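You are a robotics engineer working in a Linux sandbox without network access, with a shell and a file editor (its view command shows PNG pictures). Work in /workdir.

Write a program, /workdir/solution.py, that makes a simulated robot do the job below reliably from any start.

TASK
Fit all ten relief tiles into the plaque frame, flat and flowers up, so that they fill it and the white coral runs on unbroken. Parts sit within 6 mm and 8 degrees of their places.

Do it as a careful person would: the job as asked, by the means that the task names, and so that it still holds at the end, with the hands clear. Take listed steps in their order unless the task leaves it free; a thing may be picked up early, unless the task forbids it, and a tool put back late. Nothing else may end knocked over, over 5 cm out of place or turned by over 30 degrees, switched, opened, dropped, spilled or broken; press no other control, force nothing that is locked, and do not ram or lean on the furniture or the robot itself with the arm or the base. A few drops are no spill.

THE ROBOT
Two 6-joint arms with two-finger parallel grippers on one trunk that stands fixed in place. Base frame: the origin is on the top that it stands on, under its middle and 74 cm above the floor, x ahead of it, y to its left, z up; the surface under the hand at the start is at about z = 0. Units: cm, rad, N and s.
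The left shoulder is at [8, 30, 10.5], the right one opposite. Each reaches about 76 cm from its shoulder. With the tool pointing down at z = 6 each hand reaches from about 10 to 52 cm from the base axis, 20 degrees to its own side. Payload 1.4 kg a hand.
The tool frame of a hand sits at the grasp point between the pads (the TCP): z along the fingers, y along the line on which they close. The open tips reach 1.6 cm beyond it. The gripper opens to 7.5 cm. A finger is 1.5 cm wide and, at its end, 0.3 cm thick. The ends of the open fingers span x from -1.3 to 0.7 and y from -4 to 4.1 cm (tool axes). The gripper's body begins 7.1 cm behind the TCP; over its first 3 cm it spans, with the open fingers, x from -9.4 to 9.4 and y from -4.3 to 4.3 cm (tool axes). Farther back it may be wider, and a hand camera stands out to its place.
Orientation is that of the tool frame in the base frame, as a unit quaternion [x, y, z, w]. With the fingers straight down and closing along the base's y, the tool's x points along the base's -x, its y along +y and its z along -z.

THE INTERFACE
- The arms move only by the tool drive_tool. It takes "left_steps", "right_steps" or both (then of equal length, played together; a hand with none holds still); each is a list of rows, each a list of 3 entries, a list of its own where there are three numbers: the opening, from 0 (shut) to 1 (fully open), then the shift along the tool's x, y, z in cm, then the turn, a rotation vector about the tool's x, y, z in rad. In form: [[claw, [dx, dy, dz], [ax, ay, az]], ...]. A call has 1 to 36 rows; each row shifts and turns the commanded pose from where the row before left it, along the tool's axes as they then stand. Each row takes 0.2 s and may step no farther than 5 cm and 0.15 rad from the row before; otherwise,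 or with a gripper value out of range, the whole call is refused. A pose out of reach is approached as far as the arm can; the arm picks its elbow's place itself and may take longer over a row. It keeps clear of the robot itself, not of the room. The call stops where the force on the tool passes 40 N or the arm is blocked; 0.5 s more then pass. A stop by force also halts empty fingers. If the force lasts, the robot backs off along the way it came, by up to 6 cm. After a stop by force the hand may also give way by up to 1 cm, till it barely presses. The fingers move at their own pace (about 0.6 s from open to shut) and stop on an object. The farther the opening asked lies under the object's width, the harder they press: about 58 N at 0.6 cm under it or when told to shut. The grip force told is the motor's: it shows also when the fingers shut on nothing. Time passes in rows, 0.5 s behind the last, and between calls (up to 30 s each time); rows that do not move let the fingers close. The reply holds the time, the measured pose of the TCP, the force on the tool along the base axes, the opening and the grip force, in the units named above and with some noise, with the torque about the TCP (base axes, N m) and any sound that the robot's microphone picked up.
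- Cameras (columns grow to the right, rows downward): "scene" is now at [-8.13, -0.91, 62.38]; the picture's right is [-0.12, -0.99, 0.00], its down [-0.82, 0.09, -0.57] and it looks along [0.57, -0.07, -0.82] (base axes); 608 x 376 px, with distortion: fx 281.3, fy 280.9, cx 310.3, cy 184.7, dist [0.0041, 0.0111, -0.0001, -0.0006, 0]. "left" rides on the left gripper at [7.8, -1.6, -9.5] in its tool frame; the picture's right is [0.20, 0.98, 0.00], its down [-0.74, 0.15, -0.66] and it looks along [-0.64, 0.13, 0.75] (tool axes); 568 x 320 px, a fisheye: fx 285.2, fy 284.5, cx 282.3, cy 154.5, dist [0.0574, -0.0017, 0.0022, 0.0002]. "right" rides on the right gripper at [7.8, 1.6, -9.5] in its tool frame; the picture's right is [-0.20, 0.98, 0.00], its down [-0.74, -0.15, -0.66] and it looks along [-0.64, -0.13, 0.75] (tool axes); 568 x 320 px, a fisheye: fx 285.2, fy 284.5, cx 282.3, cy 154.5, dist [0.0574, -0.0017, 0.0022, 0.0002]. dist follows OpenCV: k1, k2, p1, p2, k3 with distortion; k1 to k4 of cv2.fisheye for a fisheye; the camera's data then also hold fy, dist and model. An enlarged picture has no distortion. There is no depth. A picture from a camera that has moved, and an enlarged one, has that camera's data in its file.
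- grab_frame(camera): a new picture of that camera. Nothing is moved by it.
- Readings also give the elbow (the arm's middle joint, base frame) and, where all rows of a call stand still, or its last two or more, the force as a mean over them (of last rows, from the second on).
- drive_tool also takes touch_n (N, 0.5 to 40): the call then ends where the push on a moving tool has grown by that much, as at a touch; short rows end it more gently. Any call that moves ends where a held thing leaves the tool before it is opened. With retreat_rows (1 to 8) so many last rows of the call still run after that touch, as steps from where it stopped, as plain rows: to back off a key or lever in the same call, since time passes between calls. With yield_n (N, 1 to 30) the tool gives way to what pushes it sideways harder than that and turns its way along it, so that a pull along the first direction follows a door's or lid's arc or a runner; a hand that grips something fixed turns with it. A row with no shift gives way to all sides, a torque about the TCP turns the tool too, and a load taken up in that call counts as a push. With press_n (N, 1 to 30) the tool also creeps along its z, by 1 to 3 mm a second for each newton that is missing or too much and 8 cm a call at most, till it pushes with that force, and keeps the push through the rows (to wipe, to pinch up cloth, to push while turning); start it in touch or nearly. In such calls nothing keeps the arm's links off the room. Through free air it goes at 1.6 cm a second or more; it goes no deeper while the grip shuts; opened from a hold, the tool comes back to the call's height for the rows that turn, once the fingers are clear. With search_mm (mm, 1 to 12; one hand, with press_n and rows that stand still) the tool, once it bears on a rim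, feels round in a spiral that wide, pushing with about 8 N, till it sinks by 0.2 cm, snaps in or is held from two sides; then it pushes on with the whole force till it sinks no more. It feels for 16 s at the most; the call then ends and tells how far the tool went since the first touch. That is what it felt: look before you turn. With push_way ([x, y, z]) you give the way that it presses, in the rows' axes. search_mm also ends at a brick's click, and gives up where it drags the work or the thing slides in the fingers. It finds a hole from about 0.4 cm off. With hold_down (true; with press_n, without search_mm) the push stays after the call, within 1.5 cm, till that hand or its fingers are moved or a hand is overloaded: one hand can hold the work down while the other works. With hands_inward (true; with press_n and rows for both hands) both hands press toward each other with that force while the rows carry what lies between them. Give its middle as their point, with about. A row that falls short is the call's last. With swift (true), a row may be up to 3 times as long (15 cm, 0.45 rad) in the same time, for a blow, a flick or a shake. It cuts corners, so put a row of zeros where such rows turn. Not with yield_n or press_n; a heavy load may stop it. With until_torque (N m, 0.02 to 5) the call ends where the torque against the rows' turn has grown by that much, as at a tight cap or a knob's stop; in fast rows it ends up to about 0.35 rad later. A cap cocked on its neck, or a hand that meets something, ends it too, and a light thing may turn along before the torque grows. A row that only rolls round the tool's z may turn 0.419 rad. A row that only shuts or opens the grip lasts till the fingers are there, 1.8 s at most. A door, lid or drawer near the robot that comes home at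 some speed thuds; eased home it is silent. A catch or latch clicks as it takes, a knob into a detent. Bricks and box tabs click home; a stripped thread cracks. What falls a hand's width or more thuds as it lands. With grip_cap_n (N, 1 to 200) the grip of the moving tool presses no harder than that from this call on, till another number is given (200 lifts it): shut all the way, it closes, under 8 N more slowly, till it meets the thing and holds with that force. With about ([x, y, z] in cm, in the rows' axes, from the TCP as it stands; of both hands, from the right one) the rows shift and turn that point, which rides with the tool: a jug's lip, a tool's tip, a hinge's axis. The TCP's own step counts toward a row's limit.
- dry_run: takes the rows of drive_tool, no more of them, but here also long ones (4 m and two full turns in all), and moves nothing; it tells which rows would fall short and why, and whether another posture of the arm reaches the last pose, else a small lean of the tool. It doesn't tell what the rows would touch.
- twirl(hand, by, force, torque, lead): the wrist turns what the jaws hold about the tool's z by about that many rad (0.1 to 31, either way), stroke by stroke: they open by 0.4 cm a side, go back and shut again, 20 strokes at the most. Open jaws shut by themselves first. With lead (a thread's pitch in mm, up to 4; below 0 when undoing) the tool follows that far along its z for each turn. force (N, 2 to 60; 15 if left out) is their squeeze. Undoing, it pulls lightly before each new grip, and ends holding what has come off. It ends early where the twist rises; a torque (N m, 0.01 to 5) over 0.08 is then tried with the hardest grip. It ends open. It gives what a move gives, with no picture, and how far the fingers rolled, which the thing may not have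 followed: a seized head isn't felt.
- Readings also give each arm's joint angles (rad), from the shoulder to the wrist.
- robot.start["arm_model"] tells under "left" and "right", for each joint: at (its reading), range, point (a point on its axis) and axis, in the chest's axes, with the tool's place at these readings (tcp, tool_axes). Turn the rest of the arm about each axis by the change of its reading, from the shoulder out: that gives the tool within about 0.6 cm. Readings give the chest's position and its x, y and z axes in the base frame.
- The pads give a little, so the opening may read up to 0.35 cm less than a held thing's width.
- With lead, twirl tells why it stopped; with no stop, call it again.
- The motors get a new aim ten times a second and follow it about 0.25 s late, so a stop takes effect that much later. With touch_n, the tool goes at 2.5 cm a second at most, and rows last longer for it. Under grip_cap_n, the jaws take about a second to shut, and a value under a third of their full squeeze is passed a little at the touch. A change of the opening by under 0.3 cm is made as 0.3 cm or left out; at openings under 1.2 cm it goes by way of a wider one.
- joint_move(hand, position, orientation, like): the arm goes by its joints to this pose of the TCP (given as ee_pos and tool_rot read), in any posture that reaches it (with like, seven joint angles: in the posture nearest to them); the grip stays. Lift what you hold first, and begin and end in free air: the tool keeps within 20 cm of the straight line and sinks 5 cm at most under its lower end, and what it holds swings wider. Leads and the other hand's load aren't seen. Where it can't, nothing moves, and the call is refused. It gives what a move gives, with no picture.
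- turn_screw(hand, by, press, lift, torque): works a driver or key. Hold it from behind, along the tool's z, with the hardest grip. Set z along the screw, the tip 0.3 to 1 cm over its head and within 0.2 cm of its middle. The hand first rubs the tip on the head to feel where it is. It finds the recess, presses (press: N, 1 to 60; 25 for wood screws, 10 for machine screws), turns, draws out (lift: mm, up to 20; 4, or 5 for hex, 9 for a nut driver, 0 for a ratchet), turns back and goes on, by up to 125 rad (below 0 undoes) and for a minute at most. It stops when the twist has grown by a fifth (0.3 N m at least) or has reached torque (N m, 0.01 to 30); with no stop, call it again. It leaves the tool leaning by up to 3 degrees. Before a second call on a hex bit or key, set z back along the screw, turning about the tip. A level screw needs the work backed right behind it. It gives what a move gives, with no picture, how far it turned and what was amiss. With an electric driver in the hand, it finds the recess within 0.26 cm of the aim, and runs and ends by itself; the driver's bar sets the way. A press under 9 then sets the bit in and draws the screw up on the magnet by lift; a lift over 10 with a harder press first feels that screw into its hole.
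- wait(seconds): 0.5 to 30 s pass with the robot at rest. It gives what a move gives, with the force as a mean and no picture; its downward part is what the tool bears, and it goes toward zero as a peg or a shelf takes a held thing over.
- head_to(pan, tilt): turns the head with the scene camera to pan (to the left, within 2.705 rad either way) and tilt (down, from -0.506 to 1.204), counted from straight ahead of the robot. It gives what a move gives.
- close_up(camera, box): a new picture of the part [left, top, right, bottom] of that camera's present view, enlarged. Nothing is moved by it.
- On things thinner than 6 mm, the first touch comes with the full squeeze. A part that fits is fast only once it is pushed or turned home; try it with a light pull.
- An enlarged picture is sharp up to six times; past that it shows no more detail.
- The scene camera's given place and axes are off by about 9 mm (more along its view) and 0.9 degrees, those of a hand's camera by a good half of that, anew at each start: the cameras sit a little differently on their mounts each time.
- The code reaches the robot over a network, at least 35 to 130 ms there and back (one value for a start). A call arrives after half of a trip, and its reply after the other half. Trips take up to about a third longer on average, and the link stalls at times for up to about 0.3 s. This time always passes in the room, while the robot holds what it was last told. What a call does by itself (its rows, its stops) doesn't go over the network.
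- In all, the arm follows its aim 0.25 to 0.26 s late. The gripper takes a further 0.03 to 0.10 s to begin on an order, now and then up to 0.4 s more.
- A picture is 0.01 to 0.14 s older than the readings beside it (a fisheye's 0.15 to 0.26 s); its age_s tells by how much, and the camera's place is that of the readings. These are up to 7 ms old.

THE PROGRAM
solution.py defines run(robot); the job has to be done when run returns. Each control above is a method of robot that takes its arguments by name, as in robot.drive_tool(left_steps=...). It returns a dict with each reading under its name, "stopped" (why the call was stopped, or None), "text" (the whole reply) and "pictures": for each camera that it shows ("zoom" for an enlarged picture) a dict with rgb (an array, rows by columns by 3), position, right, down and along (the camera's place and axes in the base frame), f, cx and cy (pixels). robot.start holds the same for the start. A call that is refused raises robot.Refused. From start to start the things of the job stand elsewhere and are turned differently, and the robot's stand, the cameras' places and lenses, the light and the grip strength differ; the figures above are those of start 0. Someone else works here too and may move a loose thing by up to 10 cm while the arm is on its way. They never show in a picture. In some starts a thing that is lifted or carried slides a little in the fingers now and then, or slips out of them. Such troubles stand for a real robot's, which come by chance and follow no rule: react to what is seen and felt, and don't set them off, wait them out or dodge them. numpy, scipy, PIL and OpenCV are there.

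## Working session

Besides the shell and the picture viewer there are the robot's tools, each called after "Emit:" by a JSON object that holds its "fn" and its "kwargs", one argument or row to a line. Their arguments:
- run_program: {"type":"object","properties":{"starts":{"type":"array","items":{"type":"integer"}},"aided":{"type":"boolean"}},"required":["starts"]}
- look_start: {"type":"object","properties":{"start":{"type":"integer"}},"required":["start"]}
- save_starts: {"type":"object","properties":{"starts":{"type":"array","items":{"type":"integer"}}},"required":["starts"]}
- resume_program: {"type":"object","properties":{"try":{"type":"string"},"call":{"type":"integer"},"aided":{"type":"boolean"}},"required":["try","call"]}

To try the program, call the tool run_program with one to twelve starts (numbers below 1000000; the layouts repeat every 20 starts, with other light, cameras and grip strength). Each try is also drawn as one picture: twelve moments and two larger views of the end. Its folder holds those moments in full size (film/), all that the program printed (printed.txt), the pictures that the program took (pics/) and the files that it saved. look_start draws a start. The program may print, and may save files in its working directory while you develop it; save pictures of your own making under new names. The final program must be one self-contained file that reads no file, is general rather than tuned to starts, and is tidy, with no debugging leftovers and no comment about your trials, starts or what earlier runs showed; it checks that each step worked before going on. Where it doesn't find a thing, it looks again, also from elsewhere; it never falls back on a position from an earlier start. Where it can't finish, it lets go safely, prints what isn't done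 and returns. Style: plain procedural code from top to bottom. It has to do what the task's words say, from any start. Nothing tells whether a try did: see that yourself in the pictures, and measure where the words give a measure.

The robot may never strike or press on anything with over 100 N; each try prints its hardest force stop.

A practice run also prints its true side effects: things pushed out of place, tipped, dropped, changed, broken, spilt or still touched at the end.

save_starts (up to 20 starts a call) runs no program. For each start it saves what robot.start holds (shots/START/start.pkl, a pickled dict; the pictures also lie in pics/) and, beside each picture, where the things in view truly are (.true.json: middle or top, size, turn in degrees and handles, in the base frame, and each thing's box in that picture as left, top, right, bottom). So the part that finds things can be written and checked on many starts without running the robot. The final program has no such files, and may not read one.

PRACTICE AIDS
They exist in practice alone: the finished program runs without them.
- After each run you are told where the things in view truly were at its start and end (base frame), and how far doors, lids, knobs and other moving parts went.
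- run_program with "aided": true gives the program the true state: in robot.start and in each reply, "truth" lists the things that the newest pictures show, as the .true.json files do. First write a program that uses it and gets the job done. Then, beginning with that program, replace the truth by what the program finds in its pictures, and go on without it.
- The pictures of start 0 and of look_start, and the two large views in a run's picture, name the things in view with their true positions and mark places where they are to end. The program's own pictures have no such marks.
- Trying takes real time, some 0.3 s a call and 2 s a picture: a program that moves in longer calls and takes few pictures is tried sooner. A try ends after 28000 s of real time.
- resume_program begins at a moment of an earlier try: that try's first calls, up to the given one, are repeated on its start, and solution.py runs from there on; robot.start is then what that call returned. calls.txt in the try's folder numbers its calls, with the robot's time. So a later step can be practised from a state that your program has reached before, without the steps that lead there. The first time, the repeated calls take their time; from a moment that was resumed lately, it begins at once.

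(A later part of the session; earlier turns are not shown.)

```bash
cd /workdir && cat src/b_vision.py
```

```text
# ---------------------------------------------------------------- reading pictures

def make_view(picture):
    """A picture with its camera's pose, its colour channels and a mask of what is hidden."""
    camera = np.eye(4)
    camera[:3, :3] = Rotation.from_matrix(np.c_[picture["right"], picture["down"], picture["along"]]).as_matrix()
    camera[:3, 3] = picture["position"]
    red, green, blue = cv2.GaussianBlur(picture["rgb"].astype(np.float32), (0, 0), 0.6).transpose(2, 0, 1)
    warm = np.maximum(red - blue, 0)
    return {"pose": camera, "f": picture["f"], "centre": np.array([picture["cx"], picture["cy"]]),
            "channels": np.dstack([(green + blue) / 2 - red, (255 - red) / 2, warm, 200 * warm / (red + blue + 20)]),
            "hidden": np.zeros(red.shape, np.uint8)}


def with_inset(wide, close):
    """A wide picture enlarged by half, with a close picture from the same camera set into it."""
    side, f = int(1.5 * len(wide["rgb"])), 1.5 * wide["f"]
    rgb = np.zeros((side, side, 3), np.uint8)
    for picture in (wide, close):
        scale = f / picture["f"]
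        warp = np.c_[scale * np.eye(2), side / 2 - scale * np.array([picture["cx"], picture["cy"]])]
        cv2.warpAffine(picture["rgb"], warp, (side, side), rgb, cv2.INTER_CUBIC, cv2.BORDER_TRANSPARENT)
    return dict(wide, rgb=rgb, f=f, cx=side / 2, cy=side / 2)


def project(view, points):
    local = apply(inv(view["pose"]), points)
    return view["centre"] + view["f"] * local[..., :2] / np.maximum(local[..., 2:], 0.5)


def sample(view, pixels):
    """The channels at some rows of pixels, and which of those pixels are not hidden."""
    x, y = np.moveaxis(pixels.astype(np.float32), -1, 0)
    hidden = cv2.remap(view["hidden"], x, y, cv2.INTER_NEAREST, borderValue=1)
    return cv2.remap(view["channels"], x, y, cv2.INTER_LINEAR, borderMode=cv2.BORDER_REPLICATE), hidden == 0


def grid(xs, ys, height=0.0):
    x, y = np.meshgrid(xs, ys)
    return np.stack([x, y, np.full(x.shape, height)], -1)


def covered(view, bodies):
    """The view with the outlines of some convex bodies marked as hidden."""
    hidden = view["hidden"].copy()
    for points in bodies:
        corners = np.clip(project(view, points), -9000, 9000).astype(np.int32)
        cv2.fillConvexPoly(hidden, cv2.convexHull(corners), 1)
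    return dict(view, hidden=hidden)


def slab(tile, where):
    """The corners of a tile's body, with a small margin."""
    face = SHAPES[tile] * 1.04
    return apply(where, np.r_[face, face - (0, 0, THICKNESS)])


def seated_slabs(frame):
    return [slab(tile, frame @ in_frame(tile, offset)) for tile, offset in seated.items()]


def stencil(corners, turn, half, density=5):
    """A polygon, turned and drawn at so many pixels to the centimetre."""
    image = np.zeros((2 * half + 1,) * 2, np.float32)
    pixels = apply(planar((0, 0, turn)), flat(corners[:, :2]))[:, :2] * density + half
    return cv2.fillPoly(image, [np.round(pixels * 16).astype(np.int32)], 1, shift=4)


def in_sight(view, where, edges):
    """Those of a body's edge points that the view shows."""
    return edges[sample(view, project(view, apply(where, edges[None, :, :3])))[1][0]] if len(edges) else edges


def find_edges(view, where, edges, reach):
    """Near each edge point: the pixel at which its channel falls off outward, the normal, and if there is one."""
    pixels = project(view, apply(where, edges[:, :3]))
    along = project(view, apply(where, edges[:, :3] + 0.01 * edges[:, 3:6])) - pixels
    normals = np.c_[-along[:, 1], along[:, 0]] / (norm(along, axis=1)[:, None] + 1e-9)
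    steps = np.arange(-reach - 1.5, reach + 1.6, 0.5)
    channels, shown = sample(view, pixels[:, None] + steps[None, :, None] * normals[:, None])
    each = np.arange(len(edges))
    profile = np.where(shown, channels[each, :, edges[:, 6].astype(int)], np.nan)
    fall = np.nan_to_num(profile[:, :-4] - profile[:, 4:]) * (profile[:, :-4] > 12)
    peak = (fall[:, 1:-1] >= fall[:, :-2]) & (fall[:, 1:-1] > fall[:, 2:]) & (fall[:, 1:-1] > 12)
    best = (np.minimum(fall[:, 1:-1], 35) * peak * (1 - 0.5 * abs(steps[3:-3]) / reach)).argmax(1)
    before, top, after = (fall[each, best + i] for i in range(3))
    offset = steps[best + 3] + 0.25 * np.clip((before - after) / (before - 2 * top + after - 1e-6), -1, 1)
    return pixels + offset[:, None] * normals, normals, peak[each, best]


def fit_edges(view, start, parts, spread, reaches):
    """Moves a body, and tiles that lie on it, till their edges match the picture.

    A part is (edge points, place on the body or None). Returns the body's pose, the parts'
    places, and for each part how well each of its points matches, from 0 to 1.
    """
    body, moves = start, np.zeros((len(parts), 3))
    places = np.array([np.zeros(3) if place is None else place for _, place in parts])
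    stiffness = np.diag(1 / np.square(np.r_[spread, [0.04, 0.04, 0.01] * len(parts)]))
    scales = [view["f"] / np.median(apply(inv(view["pose"]) @ start @ planar(place), edges[:, :3])[:, 2].clip(8))
              for (edges, _), place in zip(parts, places)]
    for reach in reaches:
        spans = np.clip(reach * np.array(scales), 2, 90)
        found = [find_edges(view, body @ planar(place), edges, span)
                 for (edges, _), place, span in zip(parts, places + moves, spans)]
        for tightness in (3, 4, 5, 6):
            widths = np.maximum(spans / tightness, 0.55)
            system, matches = stiffness.copy(), []
            pull = stiffness @ np.r_[difference(start, body), moves.ravel()]
            for i, ((edges, place), (pixels, normals, seen)) in enumerate(zip(parts, found)):
                where = body @ planar(places[i] + moves[i])
                points = apply(where, edges[:, :3])
                local = apply(inv(view["pose"]), points)
                depth = np.maximum(local[:, 2], 0.5)
                miss = np.sum((project(view, points) - pixels) * normals, 1)
                slope = np.c_[normals, -np.sum(normals * local[:, :2], 1) / depth] @ view["pose"][:3, :3].T
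                slope *= view["f"] / depth[:, None]
                rows = np.zeros((len(points), len(pull)))
                rows[:, :6] = np.c_[slope, np.cross(points - body[:3, 3], slope)]
                if place is not None:
                    spin = np.cross(points - where[:3, 3], slope) @ body[:3, 2]
                    rows[:, 6 + 3 * i:9 + 3 * i] = np.c_[slope @ body[:3, :2], spin]
                # The coral's branches lie too close together to be told apart from far off.
                usable = seen & ((edges[:, 6] != DIM) | (reach < 0.35))
                weights = usable / np.square(2 * widths[i] * (1 + np.square(miss / widths[i])))
                system += rows.T @ (rows * weights[:, None])
                pull += rows.T @ (weights * miss)
                matches.append(seen * np.exp(-np.square(miss)))
            step = -np.linalg.solve(system, pull)
            body, moves = nudge(body, step[:6]), moves + step[6:].reshape(-1, 3)
    return body, places + moves, matches


def best_matches(view, channel, level, plane, span, patterns, count):
    """Slides patterns over the picture laid flat on a plane; returns (name, pose) of the best ones."""
    half = len(patterns[0][2]) // 2
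    steps = np.arange(-int(5 * span) - half, int(5 * span) + half + 1) / 5
    channels, shown = sample(view, project(view, apply(plane, grid(steps, steps))))
    signs = np.where(channels[..., channel] > level, 1, -1).astype(np.float32)
    signs = cv2.morphologyEx(signs, cv2.MORPH_CLOSE, np.ones((3, 3))) * shown
    scored = []
    for name, turn, pattern in patterns:
        _, score, _, (column, row) = cv2.minMaxLoc(cv2.matchTemplate(signs, pattern, cv2.TM_CCORR))
        scored.append((score / abs(pattern).sum(), name, plane @ planar((steps[column + half], steps[row + half], turn))))
    best = []
    for _, name, where in sorted(scored, key=lambda entry: -entry[0]):
        if len(best) < count and all(same != name or distance(other, where, 6) > 2 for same, other in best):
            best.append((name, where))
    return best


# ---------------------------------------------------------------- seeing tiles

def tile_edges(tile):
    return np.r_[EDGES[tile], coral[tile]] if tile in coral else EDGES[tile]


def fit_tile(view, tile, guess, spread=(2, 2, 1, 0.15, 0.15, 0.5), reaches=(0.9, 0.6, 0.4, 0.25, 0.15, 0.1)):
    """A tile's pose near a guess, and the share of its edges that match there."""
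    edges = in_sight(covered(view, [apply(guess, FLOWER)]), guess, tile_edges(tile))
    if len(edges) < 0.3 * len(tile_edges(tile)):
        return guess, 0.0
    where, _, matches = fit_edges(view, guess, [(edges, None)], spread, reaches)
    return where, matches[0].sum() / max(len(edges), 0.5 * len(tile_edges(tile)))


def learn_coral(view, tile, where):
    """Adds the borders of the coral to a tile's edges, if this view shows more of them than any before."""
    steps = np.arange(-140, 141) / 20
    points = grid(steps, steps)
    channels, shown = sample(covered(view, [apply(where, FLOWER)]), project(view, apply(where, points)))
    face = cv2.erode(stencil(SHAPES[tile], 0, 140, 20) * shown, np.ones((9, 9))) > 0
    dim = cv2.GaussianBlur(channels[..., DIM], (0, 0), 1)
    borders = np.nonzero(face & (cv2.Canny(dim.astype(np.uint8), 30, 40, L2gradient=True) > 0))
    rise_y, rise_x = (slope[borders] for slope in np.gradient(dim))
    ways = flat(np.c_[rise_y, -rise_x] / np.hypot(rise_x, rise_y)[:, None])
    edges = np.c_[points[borders], ways, np.full(len(ways), DIM)]
    edges = edges[np.random.default_rng(0).permutation(len(edges))[::4]]
    if len(edges) > len(coral.get(tile, ())):
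        coral[tile] = edges


def identify(view, tiles, plane, span, others=()):
    """The tile that fits best within span of a plane's origin: (share matched, tile, pose)."""
    patterns = []
    for tile in tiles:
        for turn in np.radians(np.arange(0, 360, 8)):
            face = stencil(SHAPES[tile], turn, 35)
            patterns.append((tile, turn, cv2.circle(2 * face - cv2.dilate(face, np.ones((7, 7))), (35, 35), 7, 0, -1)))
    best = (0.0, None, None)
    for lean in ((0, 0, 0), (0.3, 0, 0), (-0.3, 0, 0), (0, 0.3, 0), (0, -0.3, 0)):
        for tile, guess in best_matches(covered(view, others), BLUE, 16, plane @ pose(lean), span, patterns, 8):
            where, share = fit_tile(view, tile, guess, (3, 3, 1.5, 0.2, 0.2, 1))
            where, share = fit_tile(view, tile, where, reaches=(0.3, 0.15, 0.1))
            if share > best[0] and -1.5 < where[2, 3] < 7.5 and where[2, 2] > 0.7:
                best = (share, tile, where)
        if best[0] > 0.75:
            break
    return best


# ---------------------------------------------------------------- seeing the frame

def plaque_parts(view, frame):
    """The edges of the rim and of the seated tiles that the view should show."""
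    tiles = {tile: frame @ in_frame(tile, offset) for tile, offset in seated.items()}
    view = covered(view, [apply(where, FLOWER) for where in tiles.values()])
    eye = apply(inv(frame), view["pose"][:3, 3])
    inner, outer, floor = (np.cross(eye - edges[:, :3], edges[:, 3:6])[:, 2] > 0
                           for edges in (INNER_EDGE, OUTER_EDGE, FLOOR_EDGE))
    # A bare wall that faces the camera shows wood down to the floor; elsewhere the wood ends at its top.
    for tile in seated:
        inner &= [cv2.pointPolygonTest(OUTLINES[tile].astype(np.float32), tuple(point), True) < -0.3
                  for point in INNER_EDGE[:, :2]]
    rim = np.r_[in_sight(view, frame, np.r_[INNER_EDGE[~inner], OUTER_EDGE[~outer]]),
                in_sight(covered(view, seated_slabs(frame)), frame, FLOOR_EDGE[floor])]
    parts = {RIM: (rim, None)}
    for tile, where in tiles.items():
        parts[tile] = (in_sight(view, where, tile_edges(tile)), HOMES[tile] + seated[tile])
    return {name: part for name, part in parts.items() if len(part[0]) > 15}


def fit_plaque(view, frame, rough):
    """The frame's pose, each seated tile's (offset, share matched, share in view), and the share overall."""
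    for reaches in ((5, 4, 3), (2.5, 1.8, 1.2), (0.9, 0.7), (0.55, 0.4), (0.25, 0.15, 0.1))[0 if rough else 3:]:
        parts = plaque_parts(view, frame)
        if RIM not in parts:
            return frame, {}, 0.0
        if reaches[0] > 1:
            inner = np.array([np.r_[edge[:6], WOOD] for edge in parts[RIM][0] if all(abs(edge[:2]) < OPENING + 1)])
            parts = {RIM: (inner, None)} if len(inner) else parts
        frame, places, matches = fit_edges(view, frame, list(parts.values()), (1.5, 1.5, 1, 0.06, 0.06, 0.06), reaches)
    tiles = {name: (place - HOMES[name], match.mean(), len(match) / len(tile_edges(name)))
             for name, place, match in zip(parts, places, matches) if name != RIM}
    return frame, tiles, (matches[0].sum() / max(len(matches[0]), 100) + np.concatenate(matches).mean()) / 2


def frame_guesses(view, middle, span):
    """Likely poses of the frame: a band of wood round a rectangle that is not of wood."""
    patterns = []
    for turn in np.radians(np.arange(-180, 0, 5)):
        outer, inner, core = (stencil(rectangle(OPENING + margin), turn, 90) for margin in (1.6, 0, -3))
        patterns.append((None, turn, (outer - inner) - 2 * (inner - core)))
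    return [where for _, where in best_matches(view, WARM, 30, pose(at=middle), span, patterns, 3)]


def follow_plaque(view, camera, guess=None):
    """Finds the frame and the seated tiles in a view, starting at a guess or where the frame was last seen."""
    last = plaque.get(camera, plaque["scene"]) if guess is None else guess
    best = fit_plaque(view, last, False)
    if best[2] < 0.7:
        seeds = [last] + frame_guesses(view, last[:3, 3], 14)
        random = np.random.default_rng(0)
        seeds += [nudge(seed, random.normal(0, (1, 1, 0.8, 0.04, 0.04, 0.03))) for seed in seeds[:2] * 10]
        for i, seed in enumerate(seeds):
            best = max(best, fit_plaque(view, seed, True), key=lambda result: result[2])
            if best[2] > 0.7 - 0.008 * i:
                break
    where, tiles, share = best
    if share < 0.45 or where[2, 2] < 0.97:
        raise Trouble("the frame is not where it was expected")
    plaque[camera] = where
    for tile, (offset, match, visible) in tiles.items():
        if match > 0.5 and visible > 0.4:
            seated[tile] = offset


def lie_in_frame(camera, tile, where):
    """A tile's offset from its place, and the heights of its corners above the seated faces."""
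    local = inv(plaque[camera]) @ where
    return np.r_[local[:2, 3], heading(local)] - HOMES[tile], apply(local, SHAPES[tile])[:, 2]


def judge(view, camera, tile, guess):
    """Notes a tile as seated if the view shows it flat in its place, and as loose if not."""
    where, share = fit_tile(view, tile, guess, (0.5, 0.5, 0.5, 0.1, 0.1, 0.1), (0.3, 0.2, 0.15, 0.1))
    offset, heights = lie_in_frame(camera, tile, where)
    if share > 0.4 and abs(heights).max() < 0.45 and norm(offset[:2]) < 0.55 and abs(offset[2]) < 0.1:
        seated.setdefault(tile, offset)
        loose.pop(tile, None)
    else:
        loose[tile] = where if share > 0.4 else guess
        seated.pop(tile, None)


def even_ground(view):
    """Points of the work surface and how far each is from any edge, thing or change of colour."""
    points = grid(np.arange(2, 60, 0.5), np.arange(-55, 55, 0.5), 0.5)
    channels, shown = sample(view, project(view, points))
    shade = np.log(cv2.GaussianBlur(265 - 2 * channels[..., DIM], (0, 0), 0.8))
    even = shown & (cv2.morphologyEx(shade, cv2.MORPH_GRADIENT, np.ones((3, 3))) < 0.12) & (channels[..., WARM] > 18)
    even &= (abs(apply(inv(plaque["scene"]), points)[..., :2]) > OPENING + RIM_WIDTH).any(-1)
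    return points, 0.5 * cv2.distanceTransform(np.pad(even, 1).astype(np.uint8), cv2.DIST_L2, 5)[1:-1, 1:-1]


# ---------------------------------------------------------------- seeing the hand

FINGERTIP = np.array([0.5, 0, 1.7])


def hand_bodies(hand, gap):
    """The two fingers and the gripper's body as convex bodies in the tool frame."""
    finger = np.array([(0.15, -0.1, 0.15), (0.15, 0.45, 0.15), (-1.2, -0.1, 0.15), (-1.2, 0.5, 0.15),
                       (0.7, -0.15, -7), (0.7, 2.3, -7), (-6.5, -0.15, -7), (-6.5, 3.9, -7)]) + (0, gap / 2, 0)
    body = np.array([(x, y, z) for x in (0, -9.9) for y in (-4.6, 4.6) for z in (-7.5, -12)])
    return [points + fingertip[hand] for points in (finger, finger * (1, -1, 1), body)]


def measure_fingertips(view, gap):
    """The point between the dark fingertips from a view in the tool frame, or None if they do not stand out."""
    system, sides = [], []
    for y in (-gap / 2 - 0.15, gap / 2 + 0.15):
        curtain = grid(np.arange(-1.6, 1.6, 0.01) + y, np.arange(-1, 4, 0.01))[..., [2, 0, 1]]
        dim = sample(view, project(view, curtain))[0][..., DIM]
        dark = dim > 0.6 * np.percentile(dim[:30], 90) + 0.4 * np.median(dim)
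        _, labels = cv2.connectedComponents(dark.astype(np.uint8))
        if not labels[0].any():
            return None
        finger = labels == np.bincount(labels[0][labels[0] > 0]).argmax()
        end = np.nonzero(finger.any(1))[0].max()
        across = np.nonzero(finger[max(end - 10, 0)])[0]
        if len(across) > 45 or end > 490:
            return None
        way = curtain[end, int(across.mean())] - view["pose"][:3, 3]
        off_ray = np.eye(3) - np.outer(way, way) / (way @ way)
        system.append(off_ray)
        sides.append(off_ray @ (view["pose"][:3, 3] - (0, y, 0)))
    point, residue = np.linalg.lstsq(np.vstack(system), np.concatenate(sides), rcond=None)[:2]
    return point if residue[0] < 0.012 and norm(point - FINGERTIP) < 2.5 else None
```

```bash
cd /workdir && cat src/c_arm.py src/d_plan.py
```

```text
# ---------------------------------------------------------------- the arms

SIDE = {"left": 1, "right": -1}
OTHER = {"left": "right", "right": "left"}
DOWN = pose((0, np.pi, 0))
WRIST_TO_TCP = np.array([4.4, 0, 16.63])
UPPER_ARM, FOREARM = 26.4, np.hypot(24.5, 6)
RELEASED, OPEN = 0.5, 0.62


def tool_pose(hand, joints):
    yaw, shoulder, elbow, pitch, swing, roll = joints
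    return (pose((0, 0, yaw), (6, 30 * SIDE[hand], 10.5)) @ pose((0, shoulder, 0), (2, 0, 0))
            @ pose((0, elbow - np.pi / 2, 0), (0, 0, UPPER_ARM)) @ pose((0, pitch - np.pi / 2, 0), (24.5, 0, 6))
            @ pose((swing, 0, 0), (0, 0, -7.4)) @ pose((0, 0, roll)) @ DOWN @ pose(at=WRIST_TO_TCP))


def joint_angles(hand, tools):
    """The six joint angles for one or many tool poses, and how much reach is left."""
    axes = tools[..., :3, :3]
    wrist = tools[..., :3, 3] - axes @ WRIST_TO_TCP - (6, 30 * SIDE[hand], 10.5)
    yaw = np.arctan2(wrist[..., 1], wrist[..., 0])
    cos, sin = np.cos(yaw)[..., None], np.sin(yaw)[..., None]
    outward, sideways = cos * axes[..., 0, :] + sin * axes[..., 1, :], cos * axes[..., 1, :] - sin * axes[..., 0, :]
    lean = np.arctan2(-outward[..., 2], -axes[..., 2, 2])
    out, high = np.hypot(wrist[..., 0], wrist[..., 1]) - 2 + 7.4 * np.sin(lean), wrist[..., 2] + 7.4 * np.cos(lean)
    bend = np.arccos(np.clip((out ** 2 + high ** 2 - UPPER_ARM ** 2 - FOREARM ** 2) / (2 * UPPER_ARM * FOREARM), -1, 1))
    shoulder = np.arctan2(out, high) - np.arctan2(FOREARM * np.sin(bend), UPPER_ARM + FOREARM * np.cos(bend))
    elbow = bend + np.arctan2(6, 24.5)
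    joints = (yaw, shoulder, elbow, lean + np.pi - shoulder - elbow,
              np.arcsin(np.clip(sideways[..., 2], -1, 1)), np.arctan2(-sideways[..., 0], sideways[..., 1]))
    return np.stack(joints, -1), UPPER_ARM + FOREARM - np.hypot(out, high)


def strain(hand, tools, ground):
    """Near 0 for easy tool poses; 1 and more at a joint's end, near the robot itself or near the ground."""
    joints, reach = joint_angles(hand, tools)
    neck, lens, corner, other_corner = (tools[..., :3, :] @ point for point in (
        (-4.4, 0, -9, 1), (7.8, -1.6 * SIDE[hand], -9.5, 1), (-9.4, 4.3, -7.1, 1), (-9.4, -4.3, -7.1, 1)))
    base = (6, 30 * SIDE[hand])
    margins = np.array([
        (reach - 0.4) / 0.9, (3.05 - joints[..., 2]) / 0.08, (1.53 - abs(joints[..., 3])) / 0.06,
        (2.05 - abs(joints[..., 5])) / 0.09, norm(neck[..., :2] - base, axis=-1) - 14,
        norm(lens[..., :2] - base, axis=-1) - 8, norm(tools[..., :2, 3], axis=-1) - 13,
        norm(lens[..., :2], axis=-1) - 7, norm(corner[..., :2], axis=-1) - 6, norm(other_corner[..., :2], axis=-1) - 6,
        (np.minimum(lens[..., 2] - 2.3, np.minimum(corner[..., 2], other_corner[..., 2])) - ground - 2.4) / 0.6])
    return np.where(margins > 0, np.exp(-abs(margins)), 1 - 3 * margins).sum(0)


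def raised(hand, tool, height):
    """The tool pose that much higher, leaning outward and drawn in as far as the arm needs."""
    yaw = joint_angles(hand, tool)[0][0]
    cos, sin = np.cos(yaw), np.sin(yaw)
    ways = np.array([(lean, back) for lean in np.arange(0, 0.41, 0.05) for back in (-3, 0, 2, 4, 7)])
    options = np.array([nudge(tool, np.array([-back * cos, -back * sin, height, lean * sin, -lean * cos, 0]))
                        for lean, back in ways])
    return options[np.argmin(strain(hand, options, tool[2, 3] - 2) + 2.5 * ways[:, 0] + 0.1 * abs(ways[:, 1]))]


def measured(hand):
    return pose(Rotation.from_quat(readings[hand + "_tool_rot"]).as_rotvec(), readings[hand + "_ee_pos"])


def drive(robot, hand, path, **options):
    """Leads the tool through the poses; returns why it was stopped, or None."""
    for first in range(0, len(path), 36):
        rows = []
        for target in path[first:first + 36]:
            step = difference(np.eye(4), inv(command[hand]) @ target)
            rows.append([jaws[hand], step[:3].tolist(), step[3:].tolist()])
            command[hand] = target
        readings.update(robot.drive_tool(**{hand + "_steps": rows}, **options))
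        if readings["stopped"] or distance(command[hand], measured(hand), 20) > 1.8:
            command[hand] = measured(hand)
            return readings["stopped"] or "the arm fell short"
    return None


def eased(length):
    """Shares of a way that start and end gently, for a way that is so many full steps long."""
    count = int(1.6 * length) + 1
    return (1 - np.cos(np.pi * np.arange(1, count + 1) / count)) / 2


def line(start, end, step=1.5):
    change = difference(start, end)
    return [nudge(start, share * change) for share in eased(max(norm(change[:3]) / step, norm(change[3:]) / 0.1))]


def arc(hand, start, end):
    """A way between two poses by the joints, on which the tool's height changes evenly."""
    a, b = joint_angles(hand, start)[0], joint_angles(hand, end)[0]
    rest_a, rest_b = difference(tool_pose(hand, a), start), difference(tool_pose(hand, b), end)
    for length in range(1, 200):
        path = []
        for share in eased(length):
            path.append(nudge(tool_pose(hand, a + share * (b - a)), rest_a + share * (rest_b - rest_a)))
            path[-1][2, 3] = start[2, 3] + share * (end[2, 3] - start[2, 3])
        if all(norm(step[:3]) < 4.5 and norm(step[3:]) < 0.14 for step in map(difference, [start] + path, path)):
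            break
    return path


def move(robot, hand, path, **options):
    reason = drive(robot, hand, path + path[-1:], **options)
    if reason:
        raise Trouble(reason)


def aimed(hand, tool, goal):
    """The command that takes the tool from where it is to a goal, allowing for how it trails."""
    limit = np.array([0.25, 0.25, 0.15, 0.012, 0.012, 0.012])
    return nudge(goal, 0.7 * np.clip(difference(tool, command[hand]), -limit, limit))


def set_jaws(robot, hand, opening):
    jaws[hand] = opening
    drive(robot, hand, [command[hand]] * (7 if opening == 0 else 3), grip_cap_n=28)


def holds_flower(hand):
    return jaws[hand] == 0 and 2.1 < readings[hand + "_finger_gap"] < 3.4


def rise(robot, hand):
    """Lifts the hand, with what it holds, above everything on the table."""
    if command[hand][2, 3] < 9.5:
        drive(robot, hand, line(command[hand], raised(hand, command[hand], 10.5 - command[hand][2, 3])))


def park(robot, hand):
    """Swings the arm out behind the shoulder, where it hides nothing and is in nothing's way."""
    goal = tool_pose(hand, (2.3 * SIDE[hand], 0.55, 1.15, 1.25, 0, 0))
    if distance(command[hand], goal, 1) > 2:
        rise(robot, hand)
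        drive(robot, hand, arc(hand, command[hand], goal))


def enlarge(robot, camera, box):
    return robot.close_up(camera=camera, box=[int(side) for side in box])["pictures"]["zoom"]


def hand_picture(robot, hand, whole):
    """The whole of what a hand's camera sees, or the square in its middle."""
    height, width = robot.start["pictures"][hand]["rgb"].shape[:2]
    margin = 0 if whole else (width - height) / 2
    return enlarge(robot, hand, (margin, 0, width - margin, height))


def look(robot, hand):
    """The hand camera's view with the gripper blanked out, and the tool's pose at that moment."""
    view = make_view(with_inset(hand_picture(robot, hand, True), hand_picture(robot, hand, False)))
    tool = view["pose"] @ inv(mount[hand])
    return covered(view, [apply(tool, body) for body in hand_bodies(hand, readings[hand + "_finger_gap"])]), tool


def calibrate(robot, hand):
    """Finds where the hand's camera sees the fingertips, with the table behind them averaged out."""
    park(robot, OTHER[hand])
    pictures = []
    for yaw, roll in ((0.2, 0), (-0.1, 0.7), (-0.4, -0.7), (-0.7, 0), (-1, 0.7), (-1, -0.7), (-0.4, 1.4), (0, -1.4)):
        goal = tool_pose(hand, (yaw * SIDE[hand], 0.1, 1.7, 1.35, 0, roll))
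        drive(robot, hand, arc(hand, command[hand], goal) + [goal] * 2)
        pictures.append(hand_picture(robot, hand, False))
        view = make_view(dict(pictures[-1], rgb=np.mean([picture["rgb"] for picture in pictures], 0)))
        view["pose"] = mount[hand] = inv(measured(hand)) @ view["pose"]
        point = measure_fingertips(view, readings[hand + "_finger_gap"])
        if point is not None:
            fingertip[hand] = point
            if len(pictures) >= 4:
                break


# ---------------------------------------------------------------- choosing a grasp

HOLDS = np.array([(turn, lean) for turn in np.radians(np.arange(0, 360, 10)) for lean in np.arange(-0.36, 0.73, 0.09)])
CLEAR_OF_FLOWER = 3.0


def grasps(hand):
    """Tool poses about a tile that pinch its flower with the fingertips just above the face."""
    pad = fingertip[hand] + (-0.8, 0, -0.6)
    return np.array([pose((0, 0, turn), (0, 0, 0.4 + 0.6 * np.cos(lean) + max(0.8 * np.sin(lean), -0.25 * np.sin(lean))))
                     @ pose((0, -lean, 0)) @ DOWN @ pose(at=-pad) for turn, lean in HOLDS])


def grasp_costs(hand, where, options):
    """How hard each grasp is on a tile that lies there, and on the way up from it."""
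    tools = where[..., None, :, :] @ options
    ground = where[..., 2, 3, None]
    return np.maximum(strain(hand, tools, ground), strain(hand, up(CLEAR_OF_FLOWER) @ tools, ground))


def seating_costs(hand, tile, options):
    """How hard it is to seat the tile with each grasp, and how little of the frame is then in view."""
    frame = plaque.get(hand, plaque["scene"])
    where = frame @ in_frame(tile, 0)
    sides = np.linspace(flat(rectangle(OPENING)), np.roll(flat(rectangle(OPENING)), 1, 0), 12)
    corners = np.concatenate([apply(frame, sides), np.ones((12, 4, 1))], -1)
    local = np.einsum("gij,psj->gpsi", inv(where @ options @ mount[hand]), corners)
    across, down = (local[..., i] / np.maximum(local[..., 2], 0.1) for i in (0, 1))
    seen = (np.maximum(abs(across), abs(down)) < 1.55) & (abs(across) > 0.3 + 0.9 * down) & (down < 0.45)
    third_side = np.sort(seen.sum(1), 1)[:, 1]
    return 2.5 * grasp_costs(hand, where, options) + (abs(HOLDS[:, 1]) / 0.3) ** 3 + 0.5 * np.exp(-third_side / 2)


def choose(tile, hands, spots, near=None):
    """The easiest way on for a tile: (cost, hand, grasp, pose to set it down at or None for its place).

    With spots (x, y, free radius) it may be set down there first, for another grasp or the other hand.
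    """
    options = {hand: grasps(hand) for hand in SIDE}
    seating = {hand: seating_costs(hand, tile, options[hand]) for hand in SIDE}
    stops = np.array([pose((0, 0, turn), (x, y, 1.3)) for x, y, _ in spots for turn in np.arange(12) * np.pi / 6])
    if len(spots):
        onward = np.full(len(stops), np.inf)
        for hand in SIDE:
            best = np.argsort(seating[hand])[:60]
            onward = np.minimum(onward, (1.5 * grasp_costs(hand, stops, options[hand][best]) + seating[hand][best]).min(1))
        onward += 1 + np.repeat([np.exp((5.5 - radius) / 1.2) for _, _, radius in spots], 12)
    plans = []
    for hand in hands:
        picking = grasp_costs(hand, loose[tile], options[hand]) + 0.4 * HOLDS[:, 1] ** 2
        if near is not None:
            picking += 0.5 * norm((loose[tile] @ options[hand] - near)[:, :3, :3], axis=(1, 2))
        best = np.argmin(picking + seating[hand])
        plans.append((picking[best] + seating[hand][best], hand, options[hand][best], None))
        if len(spots):
            best = np.argsort(picking)[:25]
            costs = picking[best] + 1.5 * grasp_costs(hand, stops, options[hand][best]) + onward[:, None]
            stop, grasp = np.unravel_index(np.argmin(costs), costs.shape)
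            plans.append((costs[stop, grasp], hand, options[hand][best[grasp]], stops[stop]))
    return min(plans, key=lambda plan: plan[0])
```

```bash
cd /workdir && cat src/e_task.py src/z_debug.py
```

```text
# ---------------------------------------------------------------- looking over the table

def scene_view(robot, pan):
    for hand in SIDE:
        park(robot, hand)
    robot.head_to(pan=pan, tilt=0.9)
    robot.wait(seconds=0.5)
    return make_view(robot.grab_frame(camera="scene")["pictures"]["scene"])


def zoom_on(robot, wide, points):
    """An enlarged scene picture around some points."""
    pixels = project(wide, points)
    size = np.array(wide["hidden"].shape[::-1])
    half = size / 2 * np.clip(max(np.ptp(pixels, axis=0) / size) * 1.1, 0.14, 1)
    middle = np.clip((pixels.min(0) + pixels.max(0)) / 2, half, size - half)
    return make_view(enlarge(robot, "scene", np.r_[middle - half, middle + half]))


def inspect_frame(robot, wide):
    """Finds the frame with the scene camera and checks the seated tiles; tells whether it was found."""
    for guess in frame_guesses(wide, (35, 0, RIM_HEIGHT - RIM_ABOVE_FACES), 28):
        view = zoom_on(robot, wide, apply(guess, flat(rectangle(OPENING + 3.5))))
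        try:
            follow_plaque(view, "scene", guess)
        except Trouble:
            continue
        for tile in list(seated):
            judge(view, "scene", tile, plaque["scene"] @ in_frame(tile, seated[tile]))
        return True
    return False


def survey(robot):
    """Finds the frame and the tiles that lie about; returns the places of blue things that it is unsure of."""
    shares, unsure = {}, []
    if not any(inspect_frame(robot, scene_view(robot, pan)) for pan in (0, 0.3, -0.3)) and not plaque:
        raise Trouble("the frame is not to be seen")
    wanted = [tile for tile in ORDER if tile not in seated]
    inside = seated_slabs(plaque["scene"])
    for pan in (0, 0.7, -0.7):
        if all(shares.get(tile, 0) > 0.65 for tile in wanted):
            break
        wide = scene_view(robot, pan)
        points = grid(np.arange(0, 72, 0.5), np.arange(-72, 72, 0.5), 1.3)
        channels, shown = sample(covered(wide, inside), project(wide, points))
        blue = shown & (channels[..., BLUE] > 8)
        count, labels = cv2.connectedComponents(cv2.dilate(blue.astype(np.uint8), np.ones((5, 5))))
        for patch in (points[blue & (labels == label)] for label in range(1, count)):
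            middle = patch.mean(0)
            if len(patch) < 5 or any(norm(middle[:2] - loose[tile][:2, 3]) < 5 for tile in shares if shares[tile] > 0.65):
                continue
            view = zoom_on(robot, wide, np.r_[patch, [middle - (7, 7, 0), middle + (7, 7, 0)]])
            share, tile, where = identify(view, wanted, pose(at=middle), 6, inside)
            if share > max(shares.get(tile, 0), 0.5):
                shares[tile], loose[tile] = share, where
            unsure.append(middle)
    return [place for place in unsure if all(norm(place[:2] - loose[tile][:2, 3]) > 5 for tile in shares)]


def look_over(robot, place):
    """Looks down on a place with a hand's camera, for any of the tiles that have not been found."""
    wanted = [tile for tile in ORDER if tile not in seated and tile not in loose]
    plane = pose(at=place)
    costs = {hand: grasp_costs(hand, up(8) @ plane, grasps(hand)) + (HOLDS[:, 1] - 0.2) ** 2 for hand in SIDE}
    hand = min(SIDE, key=lambda hand: costs[hand].min())
    park(robot, OTHER[hand])
    jaws[hand] = 1.0
    goal = up(9) @ plane @ grasps(hand)[costs[hand].argmin()]
    drive(robot, hand, arc(hand, command[hand], goal) + [goal])
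    view, _ = look(robot, hand)
    share, tile, where = identify(view, wanted, plane, 15, seated_slabs(plaque.get(hand, plaque["scene"])))
    if share > 0.55:
        loose[tile] = where


def search(robot, tile):
    """Looks for a tile with the scene camera, and then all over the table with the hands' cameras."""
    sweep = [np.array([x, y, 1.3]) for x in (24, 46) for y in (-48, -24, 0, 24, 48)]
    for place in survey(robot) + sweep:
        if tile not in loose and tile not in seated:
            look_over(robot, place)


def free_spots(robot):
    """Even patches of the work surface on which a tile can be set down: (x, y, free radius)."""
    points, radius = even_ground(scene_view(robot, 0))
    spots = []
    while radius.max() > 3.5 and len(spots) < 150:
        best = np.unravel_index(radius.argmax(), radius.shape)
        spots.append((*points[best][:2], radius[best]))
        radius[norm(points - points[best], axis=-1) < 3.2] = 0
    return spots


# ---------------------------------------------------------------- handling a tile

def at_frame(tile):
    return all(abs(apply(inv(plaque["scene"]), loose[tile][:3, 3])[:2]) < OPENING + 4)


def sight_tile(robot, hand, tile):
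    """Finds the tile with the hand camera, also if it has been moved; returns the view and the tool's pose."""
    view, tool = look(robot, hand)
    where, share = fit_tile(view, tile, loose[tile])
    if share < 0.6:
        others = seated_slabs(plaque.get(hand, plaque["scene"]))
        found = identify(view, [tile], pose(at=loose[tile][:3, 3]), 14, others)
        if found[0] > share:
            share, _, where = found
    if share < 0.45:
        del loose[tile]
        raise Trouble("the tile is not where it was seen")
    loose[tile] = where
    if share > 0.55:
        learn_coral(view, tile, where)
    return view, tool


def sight_held(robot, hand, tile, grip):
    """Finds the held tile in a new picture; returns the view without it, the tool's pose and the tile's."""
    if not holds_flower(hand):
        raise Trouble("the tile has left the fingers")
    view, tool = look(robot, hand)
    where, share = fit_tile(view, tile, tool @ grip, (0.5, 0.5, 0.5, 0.1, 0.1, 0.1), (0.35, 0.25, 0.15, 0.1))
    random = np.random.default_rng(0)
    for attempt in range(40):
        if share > 0.7 - 0.005 * attempt:
            break
        guess = nudge(tool @ grip, random.normal(0, (0.3, 0.3, 0.3, 0.12, 0.12, 0.15)) * min(attempt / 8, 1.5))
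        where, share = max((where, share), fit_tile(view, tile, guess), key=lambda result: result[1])
    if share < 0.35:
        raise Trouble("the held tile cannot be made out")
    return covered(view, [slab(tile, where), apply(where, FLOWER)]), tool, where


def take_hold(robot, hand, tile, grasp):
    """Comes down on the tile's flower, looking on the way, and pinches it."""
    tool = measured(hand)
    for height, tolerance in ((CLEAR_OF_FLOWER, 0.45), (0, 0.26)):
        for _ in range(3):
            move(robot, hand, line(command[hand], aimed(hand, tool, loose[tile] @ up(height) @ grasp)))
            before = loose[tile]
            _, tool = sight_tile(robot, hand, tile)
            if norm(loose[tile][:3, 3] - before[:3, 3]) > 2.5:
                raise Trouble("the tile has been moved")
            if distance(tool, loose[tile] @ up(height) @ grasp, 4) < tolerance:
                break
    set_jaws(robot, hand, 0)
    if not holds_flower(hand):
        raise Trouble("the fingers missed the flower")


def lift(robot, hand, tile, grasp):
    """Lifts the tile straight up and then clear of the others; returns its pose in the tool frame."""
    lifted = up(2) @ command[hand]
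    move(robot, hand, line(command[hand], lifted, 0.8) + line(lifted, raised(hand, command[hand], 6.3)))
    _, tool, where = sight_held(robot, hand, tile, inv(grasp))
    return inv(tool) @ where


def back_off(robot, hand):
    """Opens the fingers a little and rises clear of the flower."""
    set_jaws(robot, hand, RELEASED)
    drive(robot, hand, line(command[hand], up(CLEAR_OF_FLOWER) @ command[hand]) + [up(CLEAR_OF_FLOWER) @ command[hand]])


def lay_down(robot, hand, tile, grip, goal):
    """Lowers the held tile toward a tool pose till it rests, and lets go."""
    drive(robot, hand, line(command[hand], up(3.5) @ goal))
    drive(robot, hand, line(command[hand], up(-3.5) @ goal, 0.5), touch_n=4)
    loose[tile] = measured(hand) @ grip
    back_off(robot, hand)


def set_aside(robot, hand, tile, grip, spot):
    """Lays the held tile on a free spot."""
    move(robot, hand, arc(hand, command[hand], raised(hand, spot @ inv(grip), 6.5)))
    _, tool, where = sight_held(robot, hand, tile, grip)
    lay_down(robot, hand, tile, inv(tool) @ where, spot @ inv(where) @ tool)
    sight_tile(robot, hand, tile)


def ease_in(robot, hand, tile, grip):
    """Brings the held tile over its place, eases it in and slides it up to its neighbours; returns its offset."""
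    frame = plaque.get(hand, up(1) @ plaque["scene"])
    move(robot, hand, arc(hand, command[hand], raised(hand, frame @ in_frame(tile, 0) @ inv(grip), 5.3)))
    hover, pushes, slides = THICKNESS + RIM_ABOVE_FACES + 0.3, 0, 0
    for _ in range(40):
        view, tool, where = sight_held(robot, hand, tile, grip)
        grip = inv(tool) @ where
        follow_plaque(view, hand)
        offset, heights = lie_in_frame(hand, tile, where)
        target, clearance = best_entry(tile)
        rows, gaps = free_room(tile)
        astray = norm((offset - target) * (1, 1, 4))
        wiggle = 0
        if heights.max() < THICKNESS - 0.25:
            if slides == 3 or heights.mean() < 0.2 and norm((offset - RESTS[tile]) * (1, 1, 4)) < 0.08:
                return offset
            target, height, slides = RESTS[tile], 0.05, slides + 1
        elif astray > 0.8 or heights.min() > 3.8:
            height = 3
        elif heights.min() < hover + 0.4 and (astray < 0.17 or min(gaps - rows @ offset) > 0.05) and pushes % 4 < 3:
            height, wiggle, pushes = min(heights.mean() - 0.5, 0.4), 0.08 + 0.07 * (pushes % 4), pushes + 1
        else:
            height, pushes = hover, pushes + (pushes % 4 == 3)
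        goal = aimed(hand, tool, plaque[hand] @ in_frame(tile, target) @ up(height) @ inv(grip))
        if strain(hand, goal, plaque[hand][2, 3]) > 2:
            raise Trouble("the place is out of reach with this grasp")
        level = goal.copy()
        level[2, 3] = max(goal[2, 3], command[hand][2, 3])
        path = line(command[hand], level)
        if wiggle:
            path += [nudge(goal, np.array([wiggle * np.cos(1.3 * i), wiggle * np.sin(1.3 * i), 0, 0, 0, 0])
                           + max(1 - i / 5, 0) * difference(goal, level)) for i in range(1, 10)]
        move(robot, hand, path + line(path[-1], goal))
    raise Trouble("the tile does not go in")


def seat(robot, hand, tile, grip):
    """Puts the held tile into its place, lets go and checks that it lies flat there."""
    offset = ease_in(robot, hand, tile, grip)
    back_off(robot, hand)
    seated[tile] = offset
    view, _ = look(robot, hand)
    follow_plaque(view, hand)
    judge(view, hand, tile, plaque[hand] @ in_frame(tile, seated[tile]))
    if tile not in seated:
        raise Trouble("the tile does not lie flat in its place")


def approach(robot, tile):
    """Brings a hand over the tile; returns the hand, its grasp, and a spot if the tile has to be set aside first."""
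    spots = []
    cost, hand, grasp, spot = choose(tile, SIDE, spots)
    if cost > 1.6:
        spots = free_spots(robot)
        cost, hand, grasp, spot = choose(tile, SIDE, spots)
    park(robot, OTHER[hand])
    jaws[hand] = OPEN
    for _ in range(3):
        before = loose[tile] @ grasp
        move(robot, hand, arc(hand, command[hand], raised(hand, before, 7.5)))
        view, _ = sight_tile(robot, hand, tile)
        cost, _, grasp, spot = choose(tile, [hand], spots, before)
        if distance(before, loose[tile] @ grasp, 10) < 5.5:
            break
    if cost > (6 if spots else 2.5):
        raise Trouble("the tile lies otherwise than it seemed")
    if at_frame(tile):
        follow_plaque(covered(view, [slab(tile, loose[tile]), apply(loose[tile], FLOWER)]), hand)
        judge(view, hand, tile, loose[tile])
    return hand, grasp, spot


def advance(robot, tile):
    """Takes a tile to its place, or to a spot from which it can be taken there; tells whether it had to be moved."""
    hand, grasp, spot = approach(robot, tile)
    if tile in seated:
        return False
    take_hold(robot, hand, tile, grasp)
    origin = command[hand]
    try:
        grip = lift(robot, hand, tile, grasp)
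        del loose[tile]
        if spot is None:
            seat(robot, hand, tile, grip)
        else:
            set_aside(robot, hand, tile, grip, spot)
    except Trouble:
        if holds_flower(hand):
            rise(robot, hand)
            drive(robot, hand, arc(hand, command[hand], raised(hand, origin, 6.3)))
            lay_down(robot, hand, tile, inv(grasp), origin)
        raise
    rise(robot, hand)
    return True


def let_go(robot):
    """Lowers what a hand still holds till it rests, opens the hands and lifts them."""
    for hand in SIDE:
        if holds_flower(hand):
            drive(robot, hand, line(command[hand], up(-11) @ command[hand], 0.5), touch_n=4)
        if jaws[hand] == 0:
            set_jaws(robot, hand, RELEASED)
        rise(robot, hand)


# ---------------------------------------------------------------- the job

def fit_in(robot, tile):
    """Keeps at one tile till it is seated; tells whether anything may have been moved."""
    moved = False
    for _ in range(8):
        try:
            if tile not in loose and tile not in seated:
                search(robot, tile)
            if tile not in loose:
                break
            moved |= advance(robot, tile)
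        except Trouble as trouble:
            print(f"Tile {tile}: {trouble}.")
            let_go(robot)
            moved = True
    return moved


def run(robot):
    for known in (plaque, coral, loose, seated):
        known.clear()
    readings.update(robot.wait(seconds=0.5))
    for hand in SIDE:
        command[hand], jaws[hand], fingertip[hand] = measured(hand), 1.0, FINGERTIP
    try:
        for hand in SIDE:
            calibrate(robot, hand)
        survey(robot)
        for _ in range(4):
            if not any([fit_in(robot, tile) for tile in ORDER]):
                break
            survey(robot)
    except (Trouble, robot.Refused) as trouble:
        print(f"Stopped: {trouble}.")
        for hand in SIDE:
            command[hand] = measured(hand)
    let_go(robot)
    for hand in SIDE:
        park(robot, hand)
    left = [tile for tile in sorted(ORDER) if tile not in seated]
    print(f"Not done: tiles {left} are not in their places." if left else "All ten tiles lie flat in their places.")


# DEBUG HARNESS
import pickle as _pk, traceback as _tb, sys as _sys
np.set_printoptions(precision=2,suppress=True,linewidth=200)
_log=open('log.txt','w');_n=[0];_keep=[];_calls=[0];_lastview=[None];_truth=[None]
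def say(*a): print('%6.1f c%d'%(readings.get('t',0),_calls[0]),*a,file=_log,flush=True)
def _d(T): return np.r_[T[:3,3],np.degrees(np.arccos(np.clip(T[2,2],-1,1))),np.degrees(heading(T))]
def _wrap(name,after=None,before=None):
    f=globals()[name]
    def g(*a,**k):
        if before: before(*a,**k)
        r=f(*a,**k)
        if after: after(r,*a,**k)
        return r
    globals()[name]=g
_pics={}
def _mv(r,p):
    _n[0]+=1;r['id']=_n[0];_lastview[0]=r
    _keep.append(dict(id=_n[0],pic={k:v for k,v in p.items() if k!='rgb'},jpg=cv2.imencode('.jpg',p['rgb'].astype(np.uint8),[1,94,cv2.IMWRITE_JPEG_SAMPLING_FACTOR,cv2.IMWRITE_JPEG_SAMPLING_FACTOR_444])[1],draw=[],
      state=_pk.dumps(dict(readings={k:v for k,v in readings.items() if k not in('pictures','text')},command=command,jaws=jaws,mount=mount,fingertip=fingertip,plaque=plaque,loose=loose,seated=seated,coral={k:v.astype(np.float32) for k,v in coral.items()}))))
SAVE_PNG=False
def _draw(view,pts): _keep[view['id']-1]['draw'].append(project(view,pts))
_wrap('make_view',_mv)
_wrap('calibrate',lambda r,ro,h:say('tip',h,fingertip[h]))
_wrap('measure_fingertips',lambda r,v,g:say('  tips',v['id'],r))
_wrap('identify',lambda r,v,t,p,*a:(say('  identify p%d'%v['id'],p[:2,3],'%.2f'%r[0],r[1],None if r[2] is None else _d(r[2])),r[2] is None or _draw(v,apply(r[2],SHAPES[r[1]]))))
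_wrap('survey',lambda r,ro:say('survey',sorted(loose),sorted(seated),r,_d(plaque['scene']) if 'scene' in plaque else None))
def _ch(r,t,hs,sp,near=None):
    g=r[2];say('choose',t,list(hs),len(sp),'cost %.2f'%r[0],r[1],'lean %.0f'%np.degrees(np.arcsin(-g[2,0])),'q',joint_angles(r[1],loose[t]@g)[0],None if r[3] is None else _d(r[3]),'tile',_d(loose[t]))
_wrap('choose',_ch)
_fits=[]
_wrap('fit_tile',lambda r,v,*a,**k:_fits.append((v['id'],r[1])))
def _fs(): i=_fits[-1][0];s=[b for a,b in _fits if a==i];return 'p%d share %.2f/%d'%(i,max(s),len(s))
_wrap('sight_tile',lambda r,ro,h,t:(say('  sight',t,_fs(),_d(loose[t]),'in tips',(inv(r[1])@loose[t])[:3,3]-fingertip[h],'F',readings[h+'_ft_force'],len(coral.get(t,()))),_draw(_lastview[0],apply(loose[t],SHAPES[t]))))
_wrap('sight_held',lambda r,ro,h,t,g:(say('  held',t,_fs(),'moved',difference(g,inv(r[1])@r[2])*[1,1,1,57,57,57],'gap',readings[h+'_finger_gap'],readings[h+'_grip_force'],'F',readings[h+'_ft_force']),_draw(r[0],apply(r[2],SHAPES[t]))))
_pf=[]
_wrap('fit_plaque',lambda r,v,*a:_pf.append((v['id'],r[2],r[1])))
def _fp(r,v,c,g=None):
    s=[b for a,b,_ in _pf if a==v['id']];r=max([x for x in _pf if x[0]==v['id']],key=lambda x:x[1])[2];say('  plaque p%d'%v['id'],c,'%.2f/%d'%(max(s),len(s)),plaque[c][:3,3],np.degrees(difference(pose((0,0,-np.pi/2)),plaque[c])[3:]),' '.join('%d:%.2f'%(k,x[1]) for k,x in r.items()))
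    for z in (RIM_ABOVE_FACES,-THICKNESS): _draw(v,apply(plaque[c],flat(rectangle(OPENING),z)))
    for t,o in seated.items(): _draw(v,apply(plaque[c]@in_frame(t,o),SHAPES[t]))
_wrap('follow_plaque',_fp)
def _lf(r,h,t,w):
    e,c=best_entry(t);A,b=free_room(t)
    say('    lie',t,'off',r[0]*[1,1,57],'z %.2f..%.2f'%(r[1].min(),r[1].max()),'entry',e*[1,1,57],'clear %.2f of %.2f'%(min(b-A@r[0]),c))
_wrap('lie_in_frame',_lf)
_wrap('seat',lambda r,ro,h,t,g:say('SEATED',t,' '.join('%d:%s'%(k,(o-RESTS[k])*[1,1,57]) for k,o in seated.items())),lambda ro,h,t,g:say('seat',t,h,joint_angles(h,plaque.get(h,plaque['scene'])@in_frame(t,0)@inv(g))[0]))
_wrap('judge',lambda r,v,c,t,g:say('  judge',c,t,_fs(),'OK' if t in seated else 'NO'))
_wrap('look_over',lambda r,ro,p:say('lookover',p,sorted(loose)))
_wrap('lay_down',lambda r,*a:say('SETDOWN'))
_wrap('drive',lambda r,ro,h,p,**k:r and say('  STOP',h,r,difference(p[-1],measured(h)),joint_angles(h,p[-1])[0]))
_print=print
def print(*a,**k):
    _print(*a,**k)
    if 'file' not in k: say('PRINT',*a)
class _R:
    def __init__(s,r): s.r=r;s.start=r.start;s.Refused=r.Refused
    def __getattr__(s,n):
        f=getattr(s.r,n)
        def g(**k):
            r=f(**k);_calls[0]+=1
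            for l in r['text'].split('\n'):
                if 'sound' in l or 'heard' in l or 'microphone' in l: say('  SOUND',l)
            return r
        return g
_run=run
def run(robot):
    try: _run(_R(robot))
    except Exception: say(_tb.format_exc());raise
    finally: _pk.dump(_keep,open('keep.pkl','wb'))
```

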